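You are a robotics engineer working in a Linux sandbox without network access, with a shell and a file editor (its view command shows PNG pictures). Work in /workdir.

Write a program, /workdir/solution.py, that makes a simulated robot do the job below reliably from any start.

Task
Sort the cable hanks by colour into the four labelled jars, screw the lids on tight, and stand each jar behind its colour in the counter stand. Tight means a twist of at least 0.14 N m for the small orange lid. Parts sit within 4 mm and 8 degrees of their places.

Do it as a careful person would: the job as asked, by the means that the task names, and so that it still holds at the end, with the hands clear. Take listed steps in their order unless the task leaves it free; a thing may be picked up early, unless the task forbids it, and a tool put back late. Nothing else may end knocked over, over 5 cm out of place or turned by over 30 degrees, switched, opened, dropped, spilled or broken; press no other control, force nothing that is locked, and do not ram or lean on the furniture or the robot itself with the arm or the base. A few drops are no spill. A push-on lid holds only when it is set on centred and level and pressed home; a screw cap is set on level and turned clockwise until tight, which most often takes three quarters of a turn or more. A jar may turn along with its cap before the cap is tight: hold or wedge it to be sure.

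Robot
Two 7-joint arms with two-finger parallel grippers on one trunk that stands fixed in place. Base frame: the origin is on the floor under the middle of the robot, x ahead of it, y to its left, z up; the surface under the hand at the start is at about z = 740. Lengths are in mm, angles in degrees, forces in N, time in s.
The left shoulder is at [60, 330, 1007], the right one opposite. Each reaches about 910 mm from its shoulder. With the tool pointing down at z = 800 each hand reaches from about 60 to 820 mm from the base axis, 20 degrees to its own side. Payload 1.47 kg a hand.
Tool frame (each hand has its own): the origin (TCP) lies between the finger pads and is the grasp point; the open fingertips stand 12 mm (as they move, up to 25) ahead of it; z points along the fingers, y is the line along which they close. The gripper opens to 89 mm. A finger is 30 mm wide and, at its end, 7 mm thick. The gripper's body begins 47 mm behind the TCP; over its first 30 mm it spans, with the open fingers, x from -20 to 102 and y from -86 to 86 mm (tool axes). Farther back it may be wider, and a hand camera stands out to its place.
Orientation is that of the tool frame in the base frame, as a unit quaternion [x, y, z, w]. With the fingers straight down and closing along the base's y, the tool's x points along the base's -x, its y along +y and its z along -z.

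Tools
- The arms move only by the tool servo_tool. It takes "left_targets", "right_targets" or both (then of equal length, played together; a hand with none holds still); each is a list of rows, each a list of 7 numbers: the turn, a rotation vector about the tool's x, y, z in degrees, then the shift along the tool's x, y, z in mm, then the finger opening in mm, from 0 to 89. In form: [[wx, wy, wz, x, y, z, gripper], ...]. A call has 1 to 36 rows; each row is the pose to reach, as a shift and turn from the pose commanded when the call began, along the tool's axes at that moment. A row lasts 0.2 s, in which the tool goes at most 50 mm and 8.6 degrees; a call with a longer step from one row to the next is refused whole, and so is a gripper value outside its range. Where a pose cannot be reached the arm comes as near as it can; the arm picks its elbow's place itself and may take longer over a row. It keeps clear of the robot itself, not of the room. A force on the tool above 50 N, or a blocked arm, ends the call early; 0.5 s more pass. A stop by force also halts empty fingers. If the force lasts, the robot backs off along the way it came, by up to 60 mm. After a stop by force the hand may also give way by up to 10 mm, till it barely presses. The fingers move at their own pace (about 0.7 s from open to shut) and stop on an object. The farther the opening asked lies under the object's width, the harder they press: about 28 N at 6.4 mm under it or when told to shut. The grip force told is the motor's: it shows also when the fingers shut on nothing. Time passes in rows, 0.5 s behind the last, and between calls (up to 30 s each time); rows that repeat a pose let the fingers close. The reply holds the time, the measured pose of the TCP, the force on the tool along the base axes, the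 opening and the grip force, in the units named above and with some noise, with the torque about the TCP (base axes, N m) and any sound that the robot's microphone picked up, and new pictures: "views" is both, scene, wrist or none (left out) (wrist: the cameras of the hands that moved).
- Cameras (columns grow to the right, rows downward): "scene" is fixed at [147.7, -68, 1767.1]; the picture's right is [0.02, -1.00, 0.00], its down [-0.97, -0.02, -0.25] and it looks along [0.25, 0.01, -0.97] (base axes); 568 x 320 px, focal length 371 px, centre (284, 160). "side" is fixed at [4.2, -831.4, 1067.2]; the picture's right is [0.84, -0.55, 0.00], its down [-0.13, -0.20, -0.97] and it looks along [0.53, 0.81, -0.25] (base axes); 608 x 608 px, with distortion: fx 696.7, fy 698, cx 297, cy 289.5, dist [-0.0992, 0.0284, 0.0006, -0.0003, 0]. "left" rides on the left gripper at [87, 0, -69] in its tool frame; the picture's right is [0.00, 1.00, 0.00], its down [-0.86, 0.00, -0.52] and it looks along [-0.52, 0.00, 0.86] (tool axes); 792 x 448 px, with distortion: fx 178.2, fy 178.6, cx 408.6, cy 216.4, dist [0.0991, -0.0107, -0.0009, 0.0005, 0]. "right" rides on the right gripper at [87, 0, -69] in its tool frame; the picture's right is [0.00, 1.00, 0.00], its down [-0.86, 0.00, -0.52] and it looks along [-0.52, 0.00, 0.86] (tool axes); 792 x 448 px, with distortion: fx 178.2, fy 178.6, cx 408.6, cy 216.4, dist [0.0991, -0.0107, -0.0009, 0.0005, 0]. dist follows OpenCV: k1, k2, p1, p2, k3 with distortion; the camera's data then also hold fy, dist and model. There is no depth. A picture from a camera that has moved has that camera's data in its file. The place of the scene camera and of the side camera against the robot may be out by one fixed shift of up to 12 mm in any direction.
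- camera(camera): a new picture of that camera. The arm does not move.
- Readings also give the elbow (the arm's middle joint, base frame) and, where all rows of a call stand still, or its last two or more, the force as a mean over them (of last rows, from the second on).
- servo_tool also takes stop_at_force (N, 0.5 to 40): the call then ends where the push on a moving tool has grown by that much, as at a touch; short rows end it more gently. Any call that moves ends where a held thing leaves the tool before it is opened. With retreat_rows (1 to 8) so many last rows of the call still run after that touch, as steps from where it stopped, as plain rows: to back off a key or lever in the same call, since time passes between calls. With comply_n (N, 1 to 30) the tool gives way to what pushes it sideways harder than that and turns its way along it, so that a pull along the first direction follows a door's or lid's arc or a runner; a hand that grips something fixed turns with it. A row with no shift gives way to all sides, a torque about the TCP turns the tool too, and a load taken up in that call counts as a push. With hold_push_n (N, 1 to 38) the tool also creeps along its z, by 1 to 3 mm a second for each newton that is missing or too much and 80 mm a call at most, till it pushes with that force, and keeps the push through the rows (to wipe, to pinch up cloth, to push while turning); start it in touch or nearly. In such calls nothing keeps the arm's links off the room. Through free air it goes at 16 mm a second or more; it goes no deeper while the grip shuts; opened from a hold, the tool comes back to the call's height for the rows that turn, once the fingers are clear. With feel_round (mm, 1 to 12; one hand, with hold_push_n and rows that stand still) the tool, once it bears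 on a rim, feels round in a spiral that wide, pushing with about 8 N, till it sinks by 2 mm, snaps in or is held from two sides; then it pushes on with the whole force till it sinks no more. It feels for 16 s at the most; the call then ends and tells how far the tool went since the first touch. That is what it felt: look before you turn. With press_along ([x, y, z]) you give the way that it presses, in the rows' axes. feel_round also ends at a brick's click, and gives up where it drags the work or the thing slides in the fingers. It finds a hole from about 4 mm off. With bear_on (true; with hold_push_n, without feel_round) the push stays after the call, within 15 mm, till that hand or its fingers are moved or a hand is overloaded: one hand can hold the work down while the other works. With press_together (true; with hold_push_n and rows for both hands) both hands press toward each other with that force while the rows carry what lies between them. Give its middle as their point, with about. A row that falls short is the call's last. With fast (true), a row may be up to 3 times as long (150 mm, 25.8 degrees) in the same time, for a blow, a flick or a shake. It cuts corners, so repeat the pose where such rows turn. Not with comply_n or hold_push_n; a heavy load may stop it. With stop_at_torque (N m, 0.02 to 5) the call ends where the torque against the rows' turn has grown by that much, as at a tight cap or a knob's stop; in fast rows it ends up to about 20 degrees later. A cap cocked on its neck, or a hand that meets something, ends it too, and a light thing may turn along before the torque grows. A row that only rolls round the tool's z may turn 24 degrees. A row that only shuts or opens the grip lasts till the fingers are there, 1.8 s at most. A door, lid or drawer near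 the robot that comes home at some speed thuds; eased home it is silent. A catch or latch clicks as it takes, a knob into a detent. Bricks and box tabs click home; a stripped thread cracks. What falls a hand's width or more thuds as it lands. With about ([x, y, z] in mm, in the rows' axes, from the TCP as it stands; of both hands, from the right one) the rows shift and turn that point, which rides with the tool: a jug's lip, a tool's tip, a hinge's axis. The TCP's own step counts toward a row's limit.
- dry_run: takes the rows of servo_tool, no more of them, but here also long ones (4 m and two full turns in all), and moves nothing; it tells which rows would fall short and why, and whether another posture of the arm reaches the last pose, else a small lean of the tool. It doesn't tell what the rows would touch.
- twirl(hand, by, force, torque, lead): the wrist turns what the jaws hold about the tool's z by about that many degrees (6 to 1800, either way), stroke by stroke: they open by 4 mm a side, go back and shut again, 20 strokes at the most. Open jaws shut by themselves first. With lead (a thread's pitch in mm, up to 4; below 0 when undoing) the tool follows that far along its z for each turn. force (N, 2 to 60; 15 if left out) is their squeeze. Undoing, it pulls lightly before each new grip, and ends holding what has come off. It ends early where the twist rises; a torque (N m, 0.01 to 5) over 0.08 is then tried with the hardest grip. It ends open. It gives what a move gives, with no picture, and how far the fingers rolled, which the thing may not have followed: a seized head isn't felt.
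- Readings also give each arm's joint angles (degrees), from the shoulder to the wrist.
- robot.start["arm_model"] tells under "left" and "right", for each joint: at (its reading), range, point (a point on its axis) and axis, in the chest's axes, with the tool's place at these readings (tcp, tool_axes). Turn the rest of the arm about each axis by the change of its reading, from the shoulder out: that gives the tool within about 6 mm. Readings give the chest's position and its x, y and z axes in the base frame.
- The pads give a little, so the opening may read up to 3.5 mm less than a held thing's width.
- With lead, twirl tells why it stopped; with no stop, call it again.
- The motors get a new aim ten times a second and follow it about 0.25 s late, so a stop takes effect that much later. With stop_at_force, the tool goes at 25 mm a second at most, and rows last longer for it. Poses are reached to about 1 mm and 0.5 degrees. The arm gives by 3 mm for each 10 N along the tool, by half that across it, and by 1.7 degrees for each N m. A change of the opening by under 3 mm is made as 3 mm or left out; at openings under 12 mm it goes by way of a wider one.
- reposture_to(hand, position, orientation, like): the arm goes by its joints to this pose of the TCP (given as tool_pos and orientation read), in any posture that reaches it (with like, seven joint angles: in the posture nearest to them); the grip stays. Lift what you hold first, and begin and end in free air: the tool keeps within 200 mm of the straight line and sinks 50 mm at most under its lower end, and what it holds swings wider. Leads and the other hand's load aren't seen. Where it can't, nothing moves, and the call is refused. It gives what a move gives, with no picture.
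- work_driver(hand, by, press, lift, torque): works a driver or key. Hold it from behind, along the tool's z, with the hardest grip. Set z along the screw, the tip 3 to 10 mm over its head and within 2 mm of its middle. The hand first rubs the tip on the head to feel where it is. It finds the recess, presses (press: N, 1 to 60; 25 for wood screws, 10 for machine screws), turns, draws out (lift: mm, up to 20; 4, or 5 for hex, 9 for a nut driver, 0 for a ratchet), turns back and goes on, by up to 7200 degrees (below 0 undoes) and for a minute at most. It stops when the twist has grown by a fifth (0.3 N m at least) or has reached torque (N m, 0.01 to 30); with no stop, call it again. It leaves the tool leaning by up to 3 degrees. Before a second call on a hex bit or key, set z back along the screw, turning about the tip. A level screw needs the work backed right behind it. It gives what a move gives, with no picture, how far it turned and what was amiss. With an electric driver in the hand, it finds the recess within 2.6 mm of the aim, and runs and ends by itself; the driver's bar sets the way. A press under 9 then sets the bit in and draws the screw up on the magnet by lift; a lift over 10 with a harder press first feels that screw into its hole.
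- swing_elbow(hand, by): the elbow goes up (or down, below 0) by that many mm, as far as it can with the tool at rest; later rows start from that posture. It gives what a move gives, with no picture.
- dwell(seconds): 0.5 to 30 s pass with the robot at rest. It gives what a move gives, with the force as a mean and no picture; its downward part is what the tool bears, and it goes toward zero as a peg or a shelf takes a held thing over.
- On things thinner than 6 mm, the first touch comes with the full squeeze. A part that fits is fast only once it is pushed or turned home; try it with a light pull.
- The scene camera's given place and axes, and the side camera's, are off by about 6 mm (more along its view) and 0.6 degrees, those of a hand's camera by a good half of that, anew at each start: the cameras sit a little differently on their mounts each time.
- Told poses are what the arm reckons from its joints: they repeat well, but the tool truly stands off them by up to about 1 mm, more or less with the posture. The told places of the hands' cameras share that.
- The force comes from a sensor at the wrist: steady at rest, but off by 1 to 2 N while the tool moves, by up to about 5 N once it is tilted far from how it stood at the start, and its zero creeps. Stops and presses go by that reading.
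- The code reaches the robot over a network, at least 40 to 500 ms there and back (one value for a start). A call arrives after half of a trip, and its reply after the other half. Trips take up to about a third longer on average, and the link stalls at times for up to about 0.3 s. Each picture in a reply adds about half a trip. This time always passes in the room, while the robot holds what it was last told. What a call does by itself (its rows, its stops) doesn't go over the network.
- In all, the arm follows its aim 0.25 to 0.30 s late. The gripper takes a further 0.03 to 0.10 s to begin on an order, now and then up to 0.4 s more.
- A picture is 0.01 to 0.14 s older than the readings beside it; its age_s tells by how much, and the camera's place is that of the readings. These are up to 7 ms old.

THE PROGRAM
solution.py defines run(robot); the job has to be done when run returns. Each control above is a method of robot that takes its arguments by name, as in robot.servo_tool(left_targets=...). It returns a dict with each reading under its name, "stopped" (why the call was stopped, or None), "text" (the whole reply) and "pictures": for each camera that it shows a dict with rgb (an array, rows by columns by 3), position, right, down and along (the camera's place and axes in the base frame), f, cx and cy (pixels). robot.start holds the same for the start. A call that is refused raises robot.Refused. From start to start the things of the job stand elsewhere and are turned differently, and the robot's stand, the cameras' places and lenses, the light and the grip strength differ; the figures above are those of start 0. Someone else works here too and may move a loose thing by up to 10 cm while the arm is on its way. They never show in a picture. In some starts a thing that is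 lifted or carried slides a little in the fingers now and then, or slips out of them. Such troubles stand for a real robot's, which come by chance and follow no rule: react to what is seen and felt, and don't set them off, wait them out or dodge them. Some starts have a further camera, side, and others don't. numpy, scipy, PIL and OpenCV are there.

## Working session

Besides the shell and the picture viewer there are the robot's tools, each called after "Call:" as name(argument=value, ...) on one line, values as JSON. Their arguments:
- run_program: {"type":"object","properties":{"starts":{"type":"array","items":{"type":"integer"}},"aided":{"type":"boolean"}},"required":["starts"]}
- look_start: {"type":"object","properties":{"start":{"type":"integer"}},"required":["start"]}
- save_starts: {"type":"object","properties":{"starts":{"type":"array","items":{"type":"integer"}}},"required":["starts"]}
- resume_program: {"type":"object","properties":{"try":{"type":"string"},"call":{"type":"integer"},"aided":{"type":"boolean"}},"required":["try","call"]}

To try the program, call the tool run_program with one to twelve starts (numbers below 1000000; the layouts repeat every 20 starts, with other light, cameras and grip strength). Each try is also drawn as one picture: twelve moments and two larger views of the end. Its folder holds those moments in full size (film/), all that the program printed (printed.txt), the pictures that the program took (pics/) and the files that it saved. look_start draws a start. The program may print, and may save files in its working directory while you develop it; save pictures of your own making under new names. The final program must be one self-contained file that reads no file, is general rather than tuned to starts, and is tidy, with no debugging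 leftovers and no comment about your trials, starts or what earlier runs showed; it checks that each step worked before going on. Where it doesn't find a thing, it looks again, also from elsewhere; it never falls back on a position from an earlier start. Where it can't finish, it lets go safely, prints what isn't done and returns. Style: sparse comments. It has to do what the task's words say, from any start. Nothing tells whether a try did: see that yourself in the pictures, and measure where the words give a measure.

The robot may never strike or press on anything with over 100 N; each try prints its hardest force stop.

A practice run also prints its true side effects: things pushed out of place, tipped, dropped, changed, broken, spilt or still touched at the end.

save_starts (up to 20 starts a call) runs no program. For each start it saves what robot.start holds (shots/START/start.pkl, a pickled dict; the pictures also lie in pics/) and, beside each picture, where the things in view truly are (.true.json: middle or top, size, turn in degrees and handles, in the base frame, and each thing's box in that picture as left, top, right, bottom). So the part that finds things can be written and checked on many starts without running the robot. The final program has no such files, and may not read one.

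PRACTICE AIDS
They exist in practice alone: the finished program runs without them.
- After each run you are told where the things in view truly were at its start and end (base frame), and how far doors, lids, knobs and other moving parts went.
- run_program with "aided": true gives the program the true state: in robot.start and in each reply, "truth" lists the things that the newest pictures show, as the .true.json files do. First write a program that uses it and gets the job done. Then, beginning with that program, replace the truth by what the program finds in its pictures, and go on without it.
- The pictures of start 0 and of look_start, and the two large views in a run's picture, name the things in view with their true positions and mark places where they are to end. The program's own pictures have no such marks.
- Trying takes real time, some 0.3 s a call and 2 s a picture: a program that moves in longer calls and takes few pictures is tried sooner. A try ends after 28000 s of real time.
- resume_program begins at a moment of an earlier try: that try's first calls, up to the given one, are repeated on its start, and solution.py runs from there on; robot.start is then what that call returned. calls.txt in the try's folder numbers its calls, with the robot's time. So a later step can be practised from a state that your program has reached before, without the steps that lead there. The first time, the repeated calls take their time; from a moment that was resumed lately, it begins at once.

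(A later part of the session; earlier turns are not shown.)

Call:
run_program(starts=[260,261,263,264,266,267,269,270,272,273,274,275], aided=true)

```text
start 260: the program ran to its end; ended at 1206 s after 557 calls; force stops 0; side effects: none; picture: runs/015_start260/film.png
truly, at the start (base frame, mm): white labelled jar middle [473.0, -260.0, 818.0], turned -90.0 degrees; white cable hank middle [444.0, 255.0, 762.0], turned 94.0 degrees; white cable hank middle [506.0, -385.0, 762.0], turned 94.0 degrees; pink labelled jar middle [473.0, 130.0, 818.0], turned -65.0 degrees; pink cable hank middle [320.0, 255.0, 762.0], turned 94.0 degrees; pink cable hank middle [382.0, -385.0, 762.0], turned 94.0 degrees; green labelled jar middle [418.0, -165.0, 818.0], turned -40.0 degrees; green cable hank middle [506.0, 255.0, 762.0], turned 94.0 degrees; green cable hank middle [320.0, -385.0, 762.0], turned 94.0 degrees; blue labelled jar middle [418.0, 35.0, 818.0], turned -15.0 degrees; blue cable hank middle [382.0, 255.0, 762.0], turned 94.0 degrees; blue cable hank middle [444.0, -385.0, 762.0], turned 94.0 degrees; small orange lid middle [328.0, 70.0, 756.0], turned 90.0 degrees; small orange lid middle [328.0, -20.0, 756.0], turned 120.0 degrees; small orange lid middle [316.0, -126.0, 756.0], turned 83.0 degrees; small orange lid middle [328.0, -200.0, 756.0], turned -180.0 degrees
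truly, at the end (base frame, mm): white labelled jar middle [548.0, 50.0, 826.0], turned -151.0 degrees; white cable hank middle [556.0, 38.0, 817.0], turned -57.0 degrees; white cable hank middle [546.0, 51.0, 815.0], turned 169.0 degrees; pink labelled jar middle [548.0, -27.0, 826.0], turned -65.0 degrees; pink cable hank middle [540.0, -25.0, 815.0], turned 8.0 degrees; pink cable hank middle [554.0, -22.0, 817.0], turned 3.0 degrees; green labelled jar middle [548.0, -103.0, 826.0], turned -88.0 degrees; green cable hank middle [559.0, -95.0, 816.0], turned 54.0 degrees; green cable hank middle [548.0, -110.0, 814.0], turned -128.0 degrees; blue labelled jar middle [549.0, -178.0, 826.0], turned 46.0 degrees; blue cable hank middle [548.0, -182.0, 815.0], turned 94.0 degrees; blue cable hank middle [545.0, -167.0, 816.0], turned -58.0 degrees; small orange lid middle [549.0, -178.0, 891.0], turned -26.0 degrees; small orange lid middle [548.0, -27.0, 891.0], turned 154.0 degrees; small orange lid middle [548.0, 50.0, 891.0], turned 123.0 degrees; small orange lid middle [548.0, -103.0, 891.0], turned -129.0 degrees
Setback: something slipped out of the right hand.

start 261: the program ran to its end; ended at 980 s after 535 calls; force stops 0; side effects: none; picture: runs/015_start261/film.png
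truly, at the start (base frame, mm): white labelled jar middle [410.0, -324.0, 818.0], turned 170.0 degrees; white cable hank middle [394.0, 205.0, 762.0], turned 94.0 degrees; white cable hank middle [456.0, -435.0, 762.0], turned 94.0 degrees; pink labelled jar middle [423.0, 80.0, 818.0], turned -65.0 degrees; pink cable hank middle [270.0, 205.0, 762.0], turned 94.0 degrees; pink cable hank middle [332.0, -435.0, 762.0], turned 94.0 degrees; green labelled jar middle [371.0, -226.0, 818.0], turned 131.0 degrees; green cable hank middle [456.0, 205.0, 762.0], turned 94.0 degrees; green cable hank middle [270.0, -435.0, 762.0], turned 94.0 degrees; blue labelled jar middle [368.0, -15.0, 818.0], turned -15.0 degrees; blue cable hank middle [332.0, 205.0, 762.0], turned 94.0 degrees; blue cable hank middle [394.0, -435.0, 762.0], turned 94.0 degrees; small orange lid middle [278.0, 20.0, 756.0], turned 90.0 degrees; small orange lid middle [278.0, -70.0, 756.0], turned 120.0 degrees; small orange lid middle [278.0, -160.0, 756.0], turned 150.0 degrees; small orange lid middle [278.0, -250.0, 756.0], turned -180.0 degrees
truly, at the end (base frame, mm): white labelled jar middle [500.0, 0.0, 826.0], turned 120.0 degrees; white cable hank middle [510.0, 2.0, 815.0], turned -167.0 degrees; white cable hank middle [497.0, -9.0, 817.0], turned -160.0 degrees; pink labelled jar middle [500.0, -78.0, 826.0], turned -65.0 degrees; pink cable hank middle [510.0, -76.0, 815.0], turned -116.0 degrees; pink cable hank middle [489.0, -71.0, 816.0], turned -5.0 degrees; green labelled jar middle [498.0, -154.0, 826.0], turned 95.0 degrees; green cable hank middle [512.0, -152.0, 816.0], turned 32.0 degrees; green cable hank middle [493.0, -158.0, 814.0], turned -175.0 degrees; blue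 labelled jar middle [498.0, -228.0, 826.0], turned 45.0 degrees; blue cable hank middle [489.0, -222.0, 816.0], turned -14.0 degrees; blue cable hank middle [504.0, -227.0, 817.0], turned 3.0 degrees; small orange lid middle [498.0, -228.0, 891.0], turned -30.0 degrees; small orange lid middle [500.0, -78.0, 891.0], turned 154.0 degrees; small orange lid middle [498.0, -154.0, 891.0], turned -47.0 degrees; small orange lid middle [500.0, 0.0, 891.0], turned -108.0 degrees

start 263: the program ran to its end; ended at 1022 s after 541 calls; force stops 1, the hardest at 50 N; side effects: none; picture: runs/015_start263/film.png
truly, at the start (base frame, mm): white labelled jar middle [423.0, -160.0, 818.0], turned -90.0 degrees; white cable hank middle [394.0, 355.0, 762.0], turned 94.0 degrees; white cable hank middle [456.0, -285.0, 762.0], turned 94.0 degrees; pink labelled jar middle [423.0, 230.0, 818.0], turned -65.0 degrees; pink cable hank middle [270.0, 355.0, 762.0], turned 94.0 degrees; pink cable hank middle [332.0, -285.0, 762.0], turned 94.0 degrees; green labelled jar middle [368.0, -65.0, 818.0], turned -40.0 degrees; green cable hank middle [456.0, 355.0, 762.0], turned 94.0 degrees; green cable hank middle [270.0, -285.0, 762.0], turned 94.0 degrees; blue labelled jar middle [375.0, 127.0, 818.0], turned -61.0 degrees; blue cable hank middle [332.0, 355.0, 762.0], turned 94.0 degrees; blue cable hank middle [394.0, -285.0, 762.0], turned 94.0 degrees; small orange lid middle [278.0, 170.0, 756.0], turned 90.0 degrees; small orange lid middle [278.0, 80.0, 756.0], turned 120.0 degrees; small orange lid middle [278.0, -10.0, 756.0], turned 150.0 degrees; small orange lid middle [278.0, -100.0, 756.0], turned -180.0 degrees
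truly, at the end (base frame, mm): white labelled jar middle [498.0, 149.0, 826.0], turned -152.0 degrees; white cable hank middle [495.0, 140.0, 816.0], turned 29.0 degrees; white cable hank middle [502.0, 155.0, 817.0], turned 38.0 degrees; pink labelled jar middle [500.0, 74.0, 826.0], turned -95.0 degrees; pink cable hank middle [489.0, 74.0, 816.0], turned 170.0 degrees; pink cable hank middle [508.0, 69.0, 816.0], turned -36.0 degrees; green labelled jar middle [498.0, -3.0, 826.0], turned -41.0 degrees; green cable hank middle [508.0, 2.0, 815.0], turned -150.0 degrees; green cable hank middle [496.0, -6.0, 816.0], turned 43.0 degrees; blue labelled jar middle [498.0, -78.0, 826.0], turned -1.0 degrees; blue cable hank middle [504.0, -80.0, 816.0], turned -23.0 degrees; blue cable hank middle [491.0, -73.0, 817.0], turned 155.0 degrees; small orange lid middle [500.0, 74.0, 891.0], turned 101.0 degrees; small orange lid middle [498.0, -78.0, 891.0], turned -84.0 degrees; small orange lid middle [498.0, 149.0, 891.0], turned -50.0 degrees; small orange lid middle [498.0, -3.0, 891.0], turned -2.0 degrees

start 264: the program ran to its end; ended at 1382 s after 644 calls; force stops 0; side effects: none; picture: runs/015_start264/film.png
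truly, at the start (base frame, mm): white labelled jar middle [423.0, -110.0, 818.0], turned -90.0 degrees; white cable hank middle [394.0, 405.0, 762.0], turned 94.0 degrees; white cable hank middle [456.0, -235.0, 762.0], turned 94.0 degrees; pink labelled jar middle [434.0, 292.0, 818.0], turned -74.0 degrees; pink cable hank middle [270.0, 405.0, 762.0], turned 94.0 degrees; pink cable hank middle [332.0, -235.0, 762.0], turned 94.0 degrees; green labelled jar middle [368.0, -15.0, 818.0], turned -40.0 degrees; green cable hank middle [456.0, 405.0, 762.0], turned 94.0 degrees; green cable hank middle [270.0, -235.0, 762.0], turned 94.0 degrees; blue labelled jar middle [368.0, 185.0, 818.0], turned -15.0 degrees; blue cable hank middle [332.0, 405.0, 762.0], turned 94.0 degrees; blue cable hank middle [394.0, -235.0, 762.0], turned 94.0 degrees; small orange lid middle [278.0, 220.0, 756.0], turned 90.0 degrees; small orange lid middle [278.0, 130.0, 756.0], turned 120.0 degrees; small orange lid middle [278.0, 40.0, 756.0], turned 150.0 degrees; small orange lid middle [278.0, -50.0, 756.0], turned -180.0 degrees
truly, at the end (base frame, mm): white labelled jar middle [423.0, -109.0, 818.0], turned -90.0 degrees; white cable hank middle [430.0, -115.0, 808.0], turned -72.0 degrees; white cable hank middle [419.0, -103.0, 809.0], turned 109.0 degrees; pink labelled jar middle [354.0, 286.0, 818.0], turned -75.0 degrees; pink cable hank middle [358.0, 287.0, 807.0], turned -89.0 degrees; pink cable hank middle [340.0, 288.0, 808.0], turned -3.0 degrees; green labelled jar middle [413.0, 87.0, 818.0], turned -70.0 degrees; green cable hank middle [421.0, 80.0, 808.0], turned 179.0 degrees; green cable hank middle [405.0, 87.0, 808.0], turned 168.0 degrees; blue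 labelled jar middle [368.0, 184.0, 818.0], turned -15.0 degrees; blue cable hank middle [363.0, 177.0, 808.0], turned -129.0 degrees; blue cable hank middle [365.0, 196.0, 808.0], turned -68.0 degrees; small orange lid middle [279.0, 222.0, 756.0], turned 89.0 degrees; small orange lid middle [368.0, 184.0, 883.0], turned -160.0 degrees; small orange lid middle [423.0, -109.0, 883.0], turned 29.0 degrees; small orange lid middle [413.0, 87.0, 883.0], turned -37.0 degrees
Setback: the right hand did not close on what it reached for.
Setback: the right arm fell short.
Setback: the right arm fell short.
Setback: the right arm fell short.
Setback: the right arm fell short.
Setback: the right arm fell short.
Setback: the right arm fell short.
Not done: the white jar is not in the stand.
Not done: the lid of the pink jar is not tight.
Not done: the pink jar is not in the stand.
Not done: the green jar is not in the stand.
Not done: the blue jar is not in the stand.

start 266: the program ran to its end; ended at 923 s after 513 calls; force stops 0; side effects: none; picture: runs/015_start266/film.png
truly, at the start (base frame, mm): white labelled jar middle [537.0, -175.0, 818.0], turned 77.0 degrees; white cable hank middle [494.0, 355.0, 762.0], turned 94.0 degrees; white cable hank middle [556.0, -285.0, 762.0], turned 94.0 degrees; pink labelled jar middle [523.0, 230.0, 818.0], turned -65.0 degrees; pink cable hank middle [370.0, 355.0, 762.0], turned 94.0 degrees; pink cable hank middle [432.0, -285.0, 762.0], turned 94.0 degrees; green labelled jar middle [468.0, -65.0, 818.0], turned -40.0 degrees; green cable hank middle [556.0, 355.0, 762.0], turned 94.0 degrees; green cable hank middle [370.0, -285.0, 762.0], turned 94.0 degrees; blue labelled jar middle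 [471.0, 148.0, 818.0], turned 86.0 degrees; blue cable hank middle [432.0, 355.0, 762.0], turned 94.0 degrees; blue cable hank middle [494.0, -285.0, 762.0], turned 94.0 degrees; small orange lid middle [378.0, 170.0, 756.0], turned 90.0 degrees; small orange lid middle [378.0, 80.0, 756.0], turned 120.0 degrees; small orange lid middle [378.0, -10.0, 756.0], turned 150.0 degrees; small orange lid middle [378.0, -100.0, 756.0], turned 180.0 degrees
truly, at the end (base frame, mm): white labelled jar middle [597.0, 149.0, 826.0], turned 137.0 degrees; white cable hank middle [605.0, 142.0, 816.0], turned -60.0 degrees; white cable hank middle [588.0, 160.0, 816.0], turned -21.0 degrees; pink labelled jar middle [597.0, 72.0, 826.0], turned -4.0 degrees; pink cable hank middle [592.0, 62.0, 815.0], turned 62.0 degrees; pink cable hank middle [599.0, 76.0, 817.0], turned 104.0 degrees; green labelled jar middle [598.0, -3.0, 826.0], turned -10.0 degrees; green cable hank middle [590.0, -10.0, 816.0], turned 61.0 degrees; green cable hank middle [596.0, 6.0, 816.0], turned 90.0 degrees; blue labelled jar middle [599.0, -79.0, 826.0], turned 147.0 degrees; blue cable hank middle [594.0, -88.0, 815.0], turned 63.0 degrees; blue cable hank middle [597.0, -73.0, 816.0], turned 45.0 degrees; small orange lid middle [597.0, 72.0, 891.0], turned -84.0 degrees; small orange lid middle [599.0, -79.0, 891.0], turned -137.0 degrees; small orange lid middle [597.0, 149.0, 891.0], turned 92.0 degrees; small orange lid middle [598.0, -3.0, 891.0], turned 54.0 degrees

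start 267: the program ran to its end; ended at 1042 s after 532 calls; force stops 1, the hardest at 50 N; side effects: none; picture: runs/015_start267/film.png
truly, at the start (base frame, mm): white labelled jar middle [574.0, -319.0, 818.0], turned -90.0 degrees; white cable hank middle [544.0, 205.0, 762.0], turned 94.0 degrees; white cable hank middle [606.0, -435.0, 762.0], turned 94.0 degrees; pink labelled jar middle [573.0, 80.0, 818.0], turned -65.0 degrees; pink cable hank middle [420.0, 205.0, 762.0], turned 94.0 degrees; pink cable hank middle [482.0, -435.0, 762.0], turned 94.0 degrees; green labelled jar middle [524.0, -229.0, 818.0], turned 81.0 degrees; green cable hank middle [606.0, 205.0, 762.0], turned 94.0 degrees; green cable hank middle [420.0, -435.0, 762.0], turned 94.0 degrees; blue labelled jar middle [518.0, -15.0, 818.0], turned -15.0 degrees; blue cable hank middle [482.0, 205.0, 762.0], turned 94.0 degrees; blue cable hank middle [544.0, -435.0, 762.0], turned 94.0 degrees; small orange lid middle [428.0, 20.0, 756.0], turned 90.0 degrees; small orange lid middle [428.0, -70.0, 756.0], turned 120.0 degrees; small orange lid middle [428.0, -160.0, 756.0], turned 150.0 degrees; small orange lid middle [428.0, -250.0, 756.0], turned 180.0 degrees
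truly, at the end (base frame, mm): white labelled jar middle [648.0, 0.0, 826.0], turned 1.0 degrees; white cable hank middle [638.0, 0.0, 815.0], turned -2.0 degrees; white cable hank middle [652.0, 8.0, 817.0], turned 2.0 degrees; pink labelled jar middle [648.0, -78.0, 826.0], turned -68.0 degrees; pink cable hank middle [651.0, -66.0, 816.0], turned 76.0 degrees; pink cable hank middle [647.0, -80.0, 815.0], turned -113.0 degrees; green labelled jar middle [649.0, -152.0, 826.0], turned 52.0 degrees; green cable hank middle [640.0, -145.0, 815.0], turned -38.0 degrees; green cable hank middle [654.0, -151.0, 813.0], turned 170.0 degrees; blue labelled jar middle [649.0, -228.0, 826.0], turned 31.0 degrees; blue cable hank middle [641.0, -217.0, 816.0], turned 134.0 degrees; blue cable hank middle [650.0, -229.0, 814.0], turned -56.0 degrees; small orange lid middle [648.0, -78.0, 891.0], turned 82.0 degrees; small orange lid middle [649.0, -228.0, 891.0], turned -135.0 degrees; small orange lid middle [649.0, -152.0, 891.0], turned -28.0 degrees; small orange lid middle [648.0, 0.0, 891.0], turned -38.0 degrees

start 269: the program ran to its end; ended at 1043 s after 538 calls; force stops 0; side effects: none; picture: runs/015_start269/film.png
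truly, at the start (base frame, mm): white labelled jar middle [573.0, -310.0, 818.0], turned -90.0 degrees; white cable hank middle [544.0, 205.0, 762.0], turned 94.0 degrees; white cable hank middle [606.0, -435.0, 762.0], turned 94.0 degrees; pink labelled jar middle [560.0, 85.0, 818.0], turned 75.0 degrees; pink cable hank middle [420.0, 205.0, 762.0], turned 94.0 degrees; pink cable hank middle [482.0, -435.0, 762.0], turned 94.0 degrees; green labelled jar middle [518.0, -215.0, 818.0], turned -40.0 degrees; green cable hank middle [606.0, 205.0, 762.0], turned 94.0 degrees; green cable hank middle [420.0, -435.0, 762.0], turned 94.0 degrees; blue labelled jar middle [518.0, -15.0, 818.0], turned -15.0 degrees; blue cable hank middle [482.0, 205.0, 762.0], turned 94.0 degrees; blue cable hank middle [544.0, -435.0, 762.0], turned 94.0 degrees; small orange lid middle [428.0, 20.0, 756.0], turned 90.0 degrees; small orange lid middle [428.0, -70.0, 756.0], turned 120.0 degrees; small orange lid middle [428.0, -160.0, 756.0], turned 150.0 degrees; small orange lid middle [428.0, -250.0, 756.0], turned -180.0 degrees
truly, at the end (base frame, mm): white labelled jar middle [650.0, 1.0, 826.0], turned -150.0 degrees; white cable hank middle [648.0, 11.0, 815.0], turned -82.0 degrees; white cable hank middle [657.0, -2.0, 814.0], turned 145.0 degrees; pink labelled jar middle [648.0, -77.0, 826.0], turned 106.0 degrees; pink cable hank middle [640.0, -85.0, 815.0], turned 47.0 degrees; pink cable hank middle [645.0, -70.0, 817.0], turned 45.0 degrees; green labelled jar middle [649.0, -152.0, 826.0], turned -53.0 degrees; green cable hank middle [652.0, -141.0, 815.0], turned -102.0 degrees; green cable hank middle [652.0, -156.0, 817.0], turned -99.0 degrees; blue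 labelled jar middle [647.0, -228.0, 826.0], turned 45.0 degrees; blue cable hank middle [642.0, -216.0, 816.0], turned 130.0 degrees; blue cable hank middle [649.0, -229.0, 814.0], turned -60.0 degrees; small orange lid middle [648.0, -77.0, 891.0], turned 114.0 degrees; small orange lid middle [650.0, 1.0, 891.0], turned -127.0 degrees; small orange lid middle [647.0, -228.0, 891.0], turned 61.0 degrees; small orange lid middle [649.0, -152.0, 891.0], turned -127.0 degrees

start 270: the program ran to its end; ended at 1407 s after 694 calls; force stops 0; side effects: none; picture: runs/015_start270/film.png
truly, at the start (base frame, mm): white labelled jar middle [591.0, -266.0, 818.0], turned 100.0 degrees; white cable hank middle [544.0, 255.0, 762.0], turned 94.0 degrees; white cable hank middle [606.0, -385.0, 762.0], turned 94.0 degrees; pink labelled jar middle [573.0, 130.0, 818.0], turned -65.0 degrees; pink cable hank middle [420.0, 255.0, 762.0], turned 94.0 degrees; pink cable hank middle [482.0, -385.0, 762.0], turned 94.0 degrees; green labelled jar middle [518.0, -165.0, 818.0], turned -40.0 degrees; green cable hank middle [606.0, 255.0, 762.0], turned 94.0 degrees; green cable hank middle [420.0, -385.0, 762.0], turned 94.0 degrees; blue labelled jar middle [518.0, 35.0, 818.0], turned -15.0 degrees; blue cable hank middle [482.0, 255.0, 762.0], turned 94.0 degrees; blue cable hank middle [544.0, -385.0, 762.0], turned 94.0 degrees; small orange lid middle [431.0, 89.0, 756.0], turned 4.0 degrees; small orange lid middle [428.0, -20.0, 756.0], turned 120.0 degrees; small orange lid middle [428.0, -110.0, 756.0], turned 150.0 degrees; small orange lid middle [428.0, -200.0, 756.0], turned 180.0 degrees
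truly, at the end (base frame, mm): white labelled jar middle [649.0, 49.0, 826.0], turned 92.0 degrees; white cable hank middle [653.0, 56.0, 816.0], turned -23.0 degrees; white cable hank middle [644.0, 42.0, 817.0], turned -133.0 degrees; pink labelled jar middle [649.0, -27.0, 826.0], turned -95.0 degrees; pink cable hank middle [652.0, -14.0, 816.0], turned 98.0 degrees; pink cable hank middle [652.0, -30.0, 814.0], turned -85.0 degrees; green labelled jar middle [649.0, -105.0, 826.0], turned -55.0 degrees; green cable hank middle [644.0, -96.0, 815.0], turned -58.0 degrees; green cable hank middle [657.0, -105.0, 816.0], turned -74.0 degrees; blue labelled jar middle [648.0, -178.0, 826.0], turned 45.0 degrees; blue cable hank middle [641.0, -175.0, 816.0], turned 125.0 degrees; blue cable hank middle [655.0, -181.0, 817.0], turned -48.0 degrees; small orange lid middle [649.0, -27.0, 891.0], turned 77.0 degrees; small orange lid middle [648.0, -178.0, 891.0], turned -161.0 degrees; small orange lid middle [649.0, -105.0, 891.0], turned 0.0 degrees; small orange lid middle [649.0, 49.0, 891.0], turned -7.0 degrees
Setback: what the left hand holds does not go into its place.
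Setback: the right hand did not close on what it reached for.

start 272: the program ran to its end; ended at 1021 s after 549 calls; force stops 0; side effects: none; picture: runs/015_start272/film.png
truly, at the start (base frame, mm): white labelled jar middle [573.0, -110.0, 818.0], turned -90.0 degrees; white cable hank middle [544.0, 405.0, 762.0], turned 94.0 degrees; white cable hank middle [606.0, -235.0, 762.0], turned 94.0 degrees; pink labelled jar middle [563.0, 295.0, 818.0], turned 76.0 degrees; pink cable hank middle [420.0, 405.0, 762.0], turned 94.0 degrees; pink cable hank middle [482.0, -235.0, 762.0], turned 94.0 degrees; green labelled jar middle [518.0, -15.0, 818.0], turned -40.0 degrees; green cable hank middle [606.0, 405.0, 762.0], turned 94.0 degrees; green cable hank middle [420.0, -235.0, 762.0], turned 94.0 degrees; blue labelled jar middle [518.0, 185.0, 818.0], turned -15.0 degrees; blue cable hank middle [482.0, 405.0, 762.0], turned 94.0 degrees; blue cable hank middle [544.0, -235.0, 762.0], turned 94.0 degrees; small orange lid middle [428.0, 220.0, 756.0], turned 90.0 degrees; small orange lid middle [428.0, 130.0, 756.0], turned 120.0 degrees; small orange lid middle [428.0, 40.0, 756.0], turned 150.0 degrees; small orange lid middle [428.0, -50.0, 756.0], turned -180.0 degrees
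truly, at the end (base frame, mm): white labelled jar middle [647.0, 198.0, 826.0], turned -149.0 degrees; white cable hank middle [651.0, 206.0, 815.0], turned -118.0 degrees; white cable hank middle [644.0, 193.0, 817.0], turned -79.0 degrees; pink labelled jar middle [648.0, 122.0, 826.0], turned 106.0 degrees; pink cable hank middle [654.0, 132.0, 816.0], turned 54.0 degrees; pink cable hank middle [647.0, 119.0, 816.0], turned 35.0 degrees; green labelled jar middle [649.0, 46.0, 826.0], turned -32.0 degrees; green cable hank middle [643.0, 54.0, 815.0], turned -51.0 degrees; green cable hank middle [656.0, 45.0, 816.0], turned -71.0 degrees; blue labelled jar middle [647.0, -30.0, 826.0], turned 44.0 degrees; blue cable hank middle [647.0, -16.0, 816.0], turned 111.0 degrees; blue cable hank middle [642.0, -34.0, 814.0], turned 23.0 degrees; small orange lid middle [647.0, -30.0, 891.0], turned -29.0 degrees; small orange lid middle [649.0, 46.0, 891.0], turned 146.0 degrees; small orange lid middle [647.0, 198.0, 891.0], turned -22.0 degrees; small orange lid middle [648.0, 122.0, 891.0], turned -55.0 degrees
Setback: the left arm fell short.

start 273: the program ran to its end; ended at 1105 s after 569 calls; force stops 3, the hardest at 50 N; side effects: none; picture: runs/015_start273/film.png
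truly, at the start (base frame, mm): white labelled jar middle [404.0, -221.0, 818.0], turned -96.0 degrees; white cable hank middle [394.0, 305.0, 762.0], turned 94.0 degrees; white cable hank middle [456.0, -335.0, 762.0], turned 94.0 degrees; pink labelled jar middle [423.0, 180.0, 818.0], turned -65.0 degrees; pink cable hank middle [270.0, 305.0, 762.0], turned 94.0 degrees; pink cable hank middle [332.0, -335.0, 762.0], turned 94.0 degrees; green labelled jar middle [368.0, -115.0, 818.0], turned -40.0 degrees; green cable hank middle [456.0, 305.0, 762.0], turned 94.0 degrees; green cable hank middle [270.0, -335.0, 762.0], turned 94.0 degrees; blue labelled jar middle [368.0, 85.0, 818.0], turned -15.0 degrees; blue cable hank middle [332.0, 305.0, 762.0], turned 94.0 degrees; blue cable hank middle [394.0, -335.0, 762.0], turned 94.0 degrees; small orange lid middle [278.0, 120.0, 756.0], turned 90.0 degrees; small orange lid middle [278.0, 30.0, 756.0], turned 120.0 degrees; small orange lid middle [278.0, -60.0, 756.0], turned 150.0 degrees; small orange lid middle [278.0, -150.0, 756.0], turned 180.0 degrees
truly, at the end (base frame, mm): white labelled jar middle [498.0, 100.0, 826.0], turned -156.0 degrees; white cable hank middle [492.0, 91.0, 816.0], turned -123.0 degrees; white cable hank middle [504.0, 112.0, 816.0], turned -87.0 degrees; pink labelled jar middle [499.0, 23.0, 826.0], turned -95.0 degrees; pink cable hank middle [491.0, 28.0, 816.0], turned -69.0 degrees; pink cable hank middle [501.0, 16.0, 817.0], turned -69.0 degrees; green labelled jar middle [497.0, -52.0, 826.0], turned -70.0 degrees; green cable hank middle [500.0, -60.0, 816.0], turned -99.0 degrees; green cable hank middle [497.0, -45.0, 817.0], turned 81.0 degrees; blue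 labelled jar middle [498.0, -129.0, 826.0], turned 40.0 degrees; blue cable hank middle [491.0, -121.0, 816.0], turned -38.0 degrees; blue cable hank middle [501.0, -132.0, 816.0], turned -2.0 degrees; small orange lid middle [499.0, 23.0, 891.0], turned -168.0 degrees; small orange lid middle [498.0, -129.0, 891.0], turned 56.0 degrees; small orange lid middle [497.0, -52.0, 891.0], turned -7.0 degrees; small orange lid middle [498.0, 100.0, 891.0], turned -102.0 degrees
Setback: the left hand did not close on what it reached for.

start 274: the program ran to its end; ended at 1072 s after 521 calls; force stops 0; side effects: none; picture: runs/015_start274/film.png
truly, at the start (base frame, mm): white labelled jar middle [481.0, -177.0, 818.0], turned -91.0 degrees; white cable hank middle [444.0, 355.0, 762.0], turned 94.0 degrees; white cable hank middle [506.0, -285.0, 762.0], turned 94.0 degrees; pink labelled jar middle [473.0, 230.0, 818.0], turned -65.0 degrees; pink cable hank middle [320.0, 355.0, 762.0], turned 94.0 degrees; pink cable hank middle [382.0, -285.0, 762.0], turned 94.0 degrees; green labelled jar middle [418.0, -65.0, 818.0], turned -40.0 degrees; green cable hank middle [506.0, 355.0, 762.0], turned 94.0 degrees; green cable hank middle [320.0, -285.0, 762.0], turned 94.0 degrees; blue labelled jar middle [418.0, 135.0, 818.0], turned -15.0 degrees; blue cable hank middle [382.0, 355.0, 762.0], turned 94.0 degrees; blue cable hank middle [444.0, -285.0, 762.0], turned 94.0 degrees; small orange lid middle [328.0, 170.0, 756.0], turned 90.0 degrees; small orange lid middle [328.0, 80.0, 756.0], turned 120.0 degrees; small orange lid middle [328.0, -10.0, 756.0], turned 150.0 degrees; small orange lid middle [328.0, -100.0, 756.0],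 turned -180.0 degrees
truly, at the end (base frame, mm): white labelled jar middle [550.0, 148.0, 826.0], turned -143.0 degrees; white cable hank middle [559.0, 154.0, 815.0], turned -144.0 degrees; white cable hank middle [550.0, 140.0, 817.0], turned -138.0 degrees; pink labelled jar middle [550.0, 74.0, 826.0], turned -72.0 degrees; pink cable hank middle [539.0, 75.0, 815.0], turned -5.0 degrees; pink cable hank middle [554.0, 79.0, 817.0], turned -10.0 degrees; green labelled jar middle [548.0, -3.0, 826.0], turned -71.0 degrees; green cable hank middle [547.0, 4.0, 816.0], turned 61.0 degrees; green cable hank middle [550.0, -12.0, 816.0], turned -97.0 degrees; blue labelled jar middle [548.0, -79.0, 826.0], turned 42.0 degrees; blue cable hank middle [536.0, -81.0, 816.0], turned -153.0 degrees; blue cable hank middle [553.0, -74.0, 814.0], turned 9.0 degrees; small orange lid middle [550.0, 74.0, 891.0], turned -161.0 degrees; small orange lid middle [548.0, -79.0, 891.0], turned -110.0 degrees; small orange lid middle [550.0, 148.0, 891.0], turned -38.0 degrees; small orange lid middle [548.0, -3.0, 891.0], turned -17.0 degrees

start 275: the program ran to its end; ended at 1036 s after 530 calls; force stops 0; side effects: none; picture: runs/015_start275/film.png
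truly, at the start (base frame, mm): white labelled jar middle [456.0, -217.0, 818.0], turned -145.0 degrees; white cable hank middle [444.0, 305.0, 762.0], turned 94.0 degrees; white cable hank middle [506.0, -335.0, 762.0], turned 94.0 degrees; pink labelled jar middle [473.0, 180.0, 818.0], turned -65.0 degrees; pink cable hank middle [320.0, 305.0, 762.0], turned 94.0 degrees; pink cable hank middle [382.0, -335.0, 762.0], turned 94.0 degrees; green labelled jar middle [418.0, -115.0, 818.0], turned -40.0 degrees; green cable hank middle [506.0, 305.0, 762.0], turned 94.0 degrees; green cable hank middle [320.0, -335.0, 762.0], turned 94.0 degrees; blue labelled jar middle [418.0, 85.0, 818.0], turned -15.0 degrees; blue cable hank middle [382.0, 305.0, 762.0], turned 94.0 degrees; blue cable hank middle [444.0, -335.0, 762.0], turned 94.0 degrees; small orange lid middle [328.0, 120.0, 756.0], turned 90.0 degrees; small orange lid middle [328.0, 30.0, 756.0], turned 120.0 degrees; small orange lid middle [328.0, -60.0, 756.0], turned 150.0 degrees; small orange lid middle [328.0, -150.0, 756.0], turned -180.0 degrees
truly, at the end (base frame, mm): white labelled jar middle [547.0, 98.0, 826.0], turned 155.0 degrees; white cable hank middle [547.0, 108.0, 815.0], turned -79.0 degrees; white cable hank middle [555.0, 95.0, 814.0], turned 140.0 degrees; pink labelled jar middle [549.0, 24.0, 826.0], turned -95.0 degrees; pink cable hank middle [543.0, 12.0, 816.0], turned 79.0 degrees; pink cable hank middle [545.0, 34.0, 816.0], turned -52.0 degrees; green labelled jar middle [547.0, -52.0, 826.0], turned -71.0 degrees; green cable hank middle [544.0, -45.0, 816.0], turned 30.0 degrees; green cable hank middle [549.0, -62.0, 816.0], turned -92.0 degrees; blue labelled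 jar middle [547.0, -128.0, 826.0], turned 45.0 degrees; blue cable hank middle [553.0, -123.0, 816.0], turned 104.0 degrees; blue cable hank middle [534.0, -125.0, 816.0], turned 14.0 degrees; small orange lid middle [547.0, -128.0, 891.0], turned -84.0 degrees; small orange lid middle [549.0, 24.0, 891.0], turned 142.0 degrees; small orange lid middle [547.0, -52.0, 891.0], turned -42.0 degrees; small orange lid middle [547.0, 98.0, 891.0], turned -99.0 degrees
Setback: the right hand met something on its way down.
```

```bash
cd /workdir; for s in 263 267 273; do echo == $s; grep -n -iE -B3 -A3 '50 N|above|leant|blocked|backed' runs/015_start$s/log.txt | cut -c1-420; done; grep -il 'force stop\|hardest' runs/015_start263/*.txt
```

```text
== 263
181-   SEE hank [271.1 349.2] 92 err [1.1 -5.8] -2.0
182-112 t258.9 take_hank/grasp/go l [269.0 394.1 810.2 92.3 -35.1] q [-43 -13 2 162 32 59 27] F [0.0 -0.4 0.0] T [0.05 -0.01 0.02] w 47.7 
183-113 t261.0 take_hank/grasp/go l [269.9 394.3 778.3 92.2 -34.9] q [-42 -6 2 162 35 52 23] F [-0.1 -0.5 0.1] T [0.07 -0.02 0.03] w 47.7 
184:114 t262.1 take_hank/grasp/fingers l [261.7 395.2 780.1 91.6 -34.9] q [-43 -7 2 163 33 54 24] F [-1.2 0.8 1.3] T [0.07 -0.01 0.04] w 25.6 ['stopped in row 1 (left hand): the force on the tool passed its limit at 50 N (the readings are from after the stop); the commanded pose is now the measured one']
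185-      > pink cable hank [267.0 354.0 762.0] yaw 91.0 tilt 90 rel [-24 4 38]
186-      > green cable hank [366.0 -69.0 808.0] yaw 54.0 tilt 164 rel [-400 91 243]
187-115 t264.0 sort_hank/take_hank/go l [261.4 395.0 987.6 91.7 -35.0] q [-45 -36 -2 148 23 94 42] F [-0.1 -0.3 -0.2] T [0.05 -0.02 0.02] w 21.7 
== 267
178-   SEE hank [421.3 199.6] 92 err [1.3 -5.4] -2.4
179-111 t259.8 take_hank/grasp/go l [420.5 244.5 809.7 91.5 -34.9] q [29 2 -31 147 55 46 45] F [-0.2 0.0 -0.2] T [-0.02 -0.02 0.04] w 47.9 
180-112 t262.0 take_hank/grasp/go l [420.7 244.1 778.5 91.5 -34.9] q [28 9 -30 146 62 46 38] F [-0.1 -0.1 0.0] T [0.01 -0.01 0.03] w 47.9 
181:113 t263.7 take_hank/grasp/fingers l [421.5 245.0 780.5 91.6 -35.2] q [28 9 -30 146 62 46 37] F [0.1 -0.2 -0.6] T [-0.01 0.01 0.00] w 21.1 ['stopped in row 1 (left hand): the force on the tool passed its limit at 50 N (the readings are from after the stop); the commanded pose is now the measured one']
182-      > pink cable hank [422.0 202.0 764.0] yaw 4.0 tilt 91 rel [-26 -1 38]
183-114 t265.5 sort_hank/take_hank/go l [421.2 244.6 987.3 91.6 -35.1] q [23 -22 -26 139 29 64 76] F [-0.1 -0.1 -0.8] T [-0.03 0.00 0.02] w 21.1 
184-      > pink cable hank [421.0 202.0 971.0] yaw 4.0 tilt 91 rel [-25 -1 38]
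== 273
160-   SEE hank [332.8 299.0] 92 err [0.8 -6.0] -1.9
161-106 t244.6 take_hank/grasp/go l [330.8 344.8 810.2 91.9 -35.0] q [-14 -9 -11 159 39 53 37] F [0.7 -0.9 -0.3] T [0.09 0.08 -0.06] w 48.0 
162-107 t246.8 take_hank/grasp/go l [331.2 344.7 778.7 92.0 -34.9] q [-13 -2 -10 158 45 48 30] F [0.0 -0.6 1.5] T [0.06 0.10 -0.04] w 48.0 
163:108 t247.8 take_hank/grasp/fingers l [331.2 346.0 779.6 91.9 -34.7] q [-13 -2 -11 158 44 48 31] F [0.8 0.5 0.0] T [0.08 0.05 -0.06] w 29.6 ['stopped in row 1 (left hand): the force on the tool passed its limit at 50 N (the readings are from after the stop); the commanded pose is now the measured one']
164-      > blue cable hank [335.0 305.0 762.0] yaw 92.0 tilt 90 rel [-24 3 38]
165-109 t249.6 sort_hank/take_hank/go l [330.1 346.3 987.1 91.9 -34.9] q [-18 -32 -10 146 26 82 58] F [0.4 -0.2 -0.9] T [-0.03 0.04 -0.03] w 21.2 
166-      > blue cable hank [333.0 306.0 957.0] yaw 14.0 tilt 93 rel [-16 2 48]
--
184-   SEE hank [270.6 299.4] 92 err [0.6 -5.6] -2.1
185-118 t276.0 take_hank/grasp/go l [269.6 344.8 809.6 91.7 -34.8] q [-44 -20 13 168 40 59 30] F [0.5 -0.9 -0.7] T [0.03 0.05 -0.05] w 48.0 
186-119 t278.1 take_hank/grasp/go l [268.7 343.8 778.2 91.8 -34.8] q [-42 -12 13 168 44 51 25] F [0.4 -0.9 -0.3] T [0.08 0.04 -0.03] w 48.0 
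187:120 t279.3 take_hank/grasp/fingers l [264.5 345.8 779.9 91.7 -34.7] q [-43 -13 13 169 43 52 26] F [-0.5 -0.1 1.9] T [0.06 0.08 -0.04] w 22.8 ['stopped in row 1 (left hand): the force on the tool passed its limit at 50 N (the readings are from after the stop); the commanded pose is now the measured one']
188-      > pink cable hank [267.0 304.0 763.0] yaw -33.0 tilt 89 rel [-25 1 38]
189-121 t281.0 sort_hank/take_hank/go l [264.5 345.6 987.1 91.6 -34.9] q [-46 -44 6 152 30 96 46] F [0.3 -0.5 -0.8] T [0.03 0.02 -0.02] w 22.4 
190-      > pink cable hank [267.0 304.0 970.0] yaw -26.0 tilt 89 rel [-24 1 38]
--
444-      > small orange lid [297.0 -1.0 756.0] yaw 122.0 tilt 0 rel [27 -24 46]
445-300 t612.9 take_lid/grasp/go l [277.9 29.5 769.8 -100.0 0.0] q [37 6 16 149 -3 25 -44] F [-0.7 -0.4 -0.8] T [0.07 -0.11 -0.01] w 76.4 
446-      > small orange lid [322.0 -44.0 756.0] yaw 120.0 tilt 0 rel [65 -56 14]
447:301 t614.7 take_lid/grasp/fingers l [278.3 28.9 773.0 -100.0 0.2] q [37 5 16 149 -3 26 -44] F [-1.0 -0.6 1.5] T [0.04 -0.09 0.02] w 0.0 ['stopped in row 1 (left hand): the force on the tool passed its limit at 50 N (the readings are from after the stop); the commanded pose is now the measured one']
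448-PRINT Setback: the left hand did not close on what it reached for.
449-302 t615.8 recover/withdraw/fingers l [278.4 28.8 773.8 -99.9 0.1] q [37 5 16 149 -3 26 -44] F [-0.6 -0.1 1.8] T [0.05 -0.11 0.00] w 13.6 
450-303 t617.7 withdraw/rest/go l [277.8 29.1 1036.7 -100.0 0.2] q [37 -22 14 126 6 75 -51] F [-0.7 -0.4 -0.8] T [0.05 -0.12 -0.01] w 14.0 
```

```bash
cd /workdir; grep -v '^ *>' runs/015_start264/log.txt | grep -n -B5 -A1 'PRINT' | cut -c1-400 | head -90
```

```text
321-279 t0.0 PIC take_lid-see_lid r
322-   SEE lid [278.4 -49.7 763.9] axis [-0.1 -0.4] err [0.4 0.3 -0.1] true tilt 0
323-280 t580.7 take_lid/grasp/go r [278.4 -50.1 803.1 100.0 0.0] q [36 -3 16 152 2 32 -50] F [-0.5 0.4 0.5] T [-0.07 -0.09 0.03] w 78.7 
324-281 t582.9 take_lid/grasp/go r [278.7 -49.4 770.8 99.8 0.1] q [36 3 16 153 -2 25 -47] F [-0.3 0.5 0.3] T [-0.08 -0.05 0.00] w 78.7 
325-282 t584.4 take_lid/grasp/fingers r [278.6 -49.1 772.3 100.0 0.1] q [36 3 16 153 -2 24 -46] F [-2.1 1.0 3.9] T [-0.09 -0.02 -0.02] w 0.0 
326:PRINT Setback: the right hand did not close on what it reached for.
327-283 t586.0 recover/withdraw/fingers r [279.3 -48.9 773.2 100.0 0.1] q [36 2 16 153 -2 25 -46] F [1.4 0.3 2.1] T [-0.08 -0.11 0.03] w 14.1 
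--
466-406 t823.8 take_lid/rest/unwind l [330.5 574.9 1037.7 0.1 -0.1] q [-6 -26 -30 127 -13 77 -30] F [-1.0 -0.3 0.5] T [0.03 -0.17 -0.02] w 58.1 
467-407 t828.2 cap_jar/hold_jar/go r [302.5 262.4 1003.0 24.5 15.2] q [45 29 35 81 -30 68 61] F [-1.1 0.1 0.5] T [-0.03 -0.14 -0.02] w 80.6 
468-408 t0.0 PIC hold_jar-see_jar r
469-   SEE jar pink [354.3 285.6] err [0.3 -0.4]
470-409 t831.2 cap_jar/hold_jar/go r [347.0 281.8 989.5 24.4 76.2] q [63 24 17 107 -107 58 128] F [-4.2 -1.0 3.5] T [-0.23 0.37 -0.12] w 80.6 ['right hand out of reach, approached as far as the arm can: row 9 (row 9: the arm would meet the other arm; short by 3.0 mm and 4.0 degrees)']
471:PRINT Setback: the right arm fell short.
472-410 t832.3 withdraw/rest/go r [346.7 282.3 1036.8 24.4 76.2] q [62 20 18 106 -103 56 122] F [-4.1 -1.0 3.7] T [-0.24 0.37 -0.12] w 80.6 
--
499-   HOLD 2.5s pink right
500-432 t885.2 cap_jar/hold_jar/go r [305.1 263.5 1005.4 24.5 15.2] q [45 29 35 80 -30 68 61] F [-0.6 -0.1 0.7] T [-0.01 -0.06 -0.01] w 80.6 
501-433 t0.0 PIC hold_jar-see_jar r
502-   SEE jar pink [354.0 285.8] err [0.0 -0.2]
503-434 t888.1 cap_jar/hold_jar/go r [346.2 281.4 989.0 24.4 75.7] q [63 24 17 107 -107 58 128] F [-4.0 -1.1 3.3] T [-0.22 0.34 -0.08] w 80.6 ['right hand out of reach, approached as far as the arm can: row 9 (row 9: the arm would meet the other arm; short by 3.0 mm and 4.0 degrees)']
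504:PRINT Setback: the right arm fell short.
505-435 t889.3 withdraw/rest/go r [345.9 281.5 1037.9 24.4 75.6] q [62 20 18 106 -102 56 122] F [-4.0 -0.9 3.2] T [-0.21 0.32 -0.10] w 80.6 
--
549-   HOLD 2.3s pink right
550-474 t979.4 cap_jar/hold_jar/go r [306.3 263.9 1001.5 24.3 15.1] q [45 29 35 80 -31 68 61] F [-0.7 0.0 0.8] T [-0.02 -0.05 -0.01] w 80.6 
551-475 t0.0 PIC hold_jar-see_jar r
552-   SEE jar pink [354.1 285.9] err [0.1 -0.1]
553-476 t982.2 cap_jar/hold_jar/go r [346.9 281.9 988.9 24.5 76.1] q [63 24 17 107 -108 58 129] F [-3.9 -0.8 3.0] T [-0.20 0.28 -0.12] w 80.6 ['right hand out of reach, approached as far as the arm can: row 9 (row 9: the arm would meet the other arm; short by 3.0 mm and 4.0 degrees)']
554:PRINT Setback: the right arm fell short.
555-477 t983.6 withdraw/rest/go r [347.2 282.1 1038.1 24.5 76.3] q [62 20 18 106 -104 56 122] F [-4.1 -0.6 3.8] T [-0.26 0.39 -0.16] w 80.6 
--
611-526 t1094.0 take_lid/rest/unwind l [330.3 575.4 1038.1 -0.0 0.1] q [-6 -26 -30 127 -13 77 -30] F [-0.6 -0.4 0.5] T [0.00 -0.09 -0.01] w 58.5 
612-527 t1098.6 cap_jar/hold_jar/go r [302.3 263.8 1002.9 24.3 14.8] q [46 29 35 80 -30 69 61] F [-0.7 0.2 0.1] T [-0.05 -0.09 -0.01] w 80.6 
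613-528 t0.0 PIC hold_jar-see_jar r
614-   SEE jar pink [354.3 285.6] err [0.3 -0.4]
615-529 t1101.5 cap_jar/hold_jar/go r [346.8 282.1 989.3 24.6 76.8] q [63 24 17 107 -108 58 130] F [-4.1 -0.9 2.9] T [-0.19 0.28 -0.10] w 80.6 ['right hand out of reach, approached as far as the arm can: row 9 (row 9: the arm would meet the other arm; short by 3.0 mm and 3.0 degrees)']
616:PRINT Setback: the right arm fell short.
617-530 t1102.6 withdraw/rest/go r [346.2 282.5 1037.8 24.6 76.9] q [62 20 18 106 -104 57 123] F [-4.1 -1.2 3.0] T [-0.18 0.29 -0.08] w 80.6 
--
675-581 t1230.3 take_lid/rest/unwind l [330.2 574.9 1037.8 0.1 0.1] q [-6 -26 -30 127 -13 77 -30] F [-0.6 -0.4 0.6] T [0.02 -0.10 -0.01] w 58.1 
676-582 t1234.9 cap_jar/hold_jar/go r [302.5 263.7 1005.4 24.6 15.2] q [45 29 36 80 -30 68 61] F [-0.5 0.3 0.3] T [-0.08 -0.05 -0.02] w 80.6 
677-583 t0.0 PIC hold_jar-see_jar r
678-   SEE jar pink [354.4 285.7] err [0.4 -0.3]
679-584 t1237.8 cap_jar/hold_jar/go r [346.5 281.4 989.1 24.4 76.3] q [63 24 17 107 -108 58 129] F [-3.9 -1.1 2.9] T [-0.20 0.29 -0.08] w 80.6 ['right hand out of reach, approached as far as the arm can: row 9 (row 9: the arm would meet the other arm; short by 3.0 mm and 4.0 degrees)']
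680:PRINT Setback: the right arm fell short.
681-585 t1239.1 withdraw/rest/go r [346.3 281.7 1037.8 24.4 76.2] q [62 20 18 106 -103 56 122] F [-3.8 -1.1 2.7] T [-0.19 0.27 -0.07] w 80.6 
--
737-634 t1355.7 take_lid/rest/unwind l [330.3 574.9 1038.4 -0.0 0.0] q [-5 -26 -30 127 -13 77 -30] F [-0.8 0.0 0.8] T [-0.04 -0.12 0.00] w 58.1 
738-635 t1360.3 cap_jar/hold_jar/go r [302.7 263.8 1003.9 24.4 15.1] q [46 29 35 80 -30 68 61] F [-0.4 0.1 0.2] T [-0.05 -0.04 0.01] w 80.6 
739-636 t0.0 PIC hold_jar-see_jar r
740-   SEE jar pink [354.4 285.9] err [0.4 -0.1]
741-637 t1363.2 cap_jar/hold_jar/go r [346.0 282.2 989.8 24.5 76.3] q [63 24 17 107 -108 58 129] F [-3.8 -0.9 3.0] T [-0.21 0.28 -0.10] w 80.6 ['right hand out of reach, approached as far as the arm can: row 9 (row 9: the arm would meet the other arm; short by 3.0 mm and 4.0 degrees)']
742:PRINT Setback: the right arm fell short.
743-638 t1364.5 withdraw/rest/go r [345.9 282.7 1038.0 24.5 76.4] q [62 20 18 106 -103 56 122] F [-3.9 -0.9 2.8] T [-0.19 0.26 -0.11] w 80.6 
--
745-640 t1372.8 finish/put_back/go l [278.0 222.6 795.5 100.0 -0.2] q [-11 -33 48 172 40 39 99] F [-1.0 0.2 1.2] T [-0.07 -0.16 0.00] w 58.1 
746-641 t1374.7 finish/put_back/go l [279.3 222.5 769.6 100.0 -0.1] q [-9 -21 46 173 36 27 102] F [-0.9 0.5 2.2] T [-0.06 -0.14 0.00] w 58.1 
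747-642 t1376.1 put_back/let_go/fingers l [279.0 222.5 769.6 100.0 0.2] q [-9 -22 47 173 36 27 103] F [-0.8 -0.1 1.1] T [-0.02 -0.12 0.00] w 74.5 
748-643 t1378.2 put_back/rest/go l [278.9 222.2 1038.7 99.9 -0.0] q [-10 -53 23 143 18 88 104] F [-0.8 -0.2 1.1] T [-0.01 -0.13 0.01] w 74.5 
749-644 t1381.8 put_back/rest/unwind l [329.5 575.1 1037.7 0.1 0.3] q [-6 -26 -30 127 -13 76 -30] F [-1.2 0.2 1.1] T [-0.06 -0.18 0.00] w 74.5 
750:PRINT Not done: the white jar is not in the stand.
751:PRINT Not done: the lid of the pink jar is not tight.
752:PRINT Not done: the pink jar is not in the stand.
753:PRINT Not done: the green jar is not in the stand.
754:PRINT Not done: the blue jar is not in the stand.
755-END cpu 109
```

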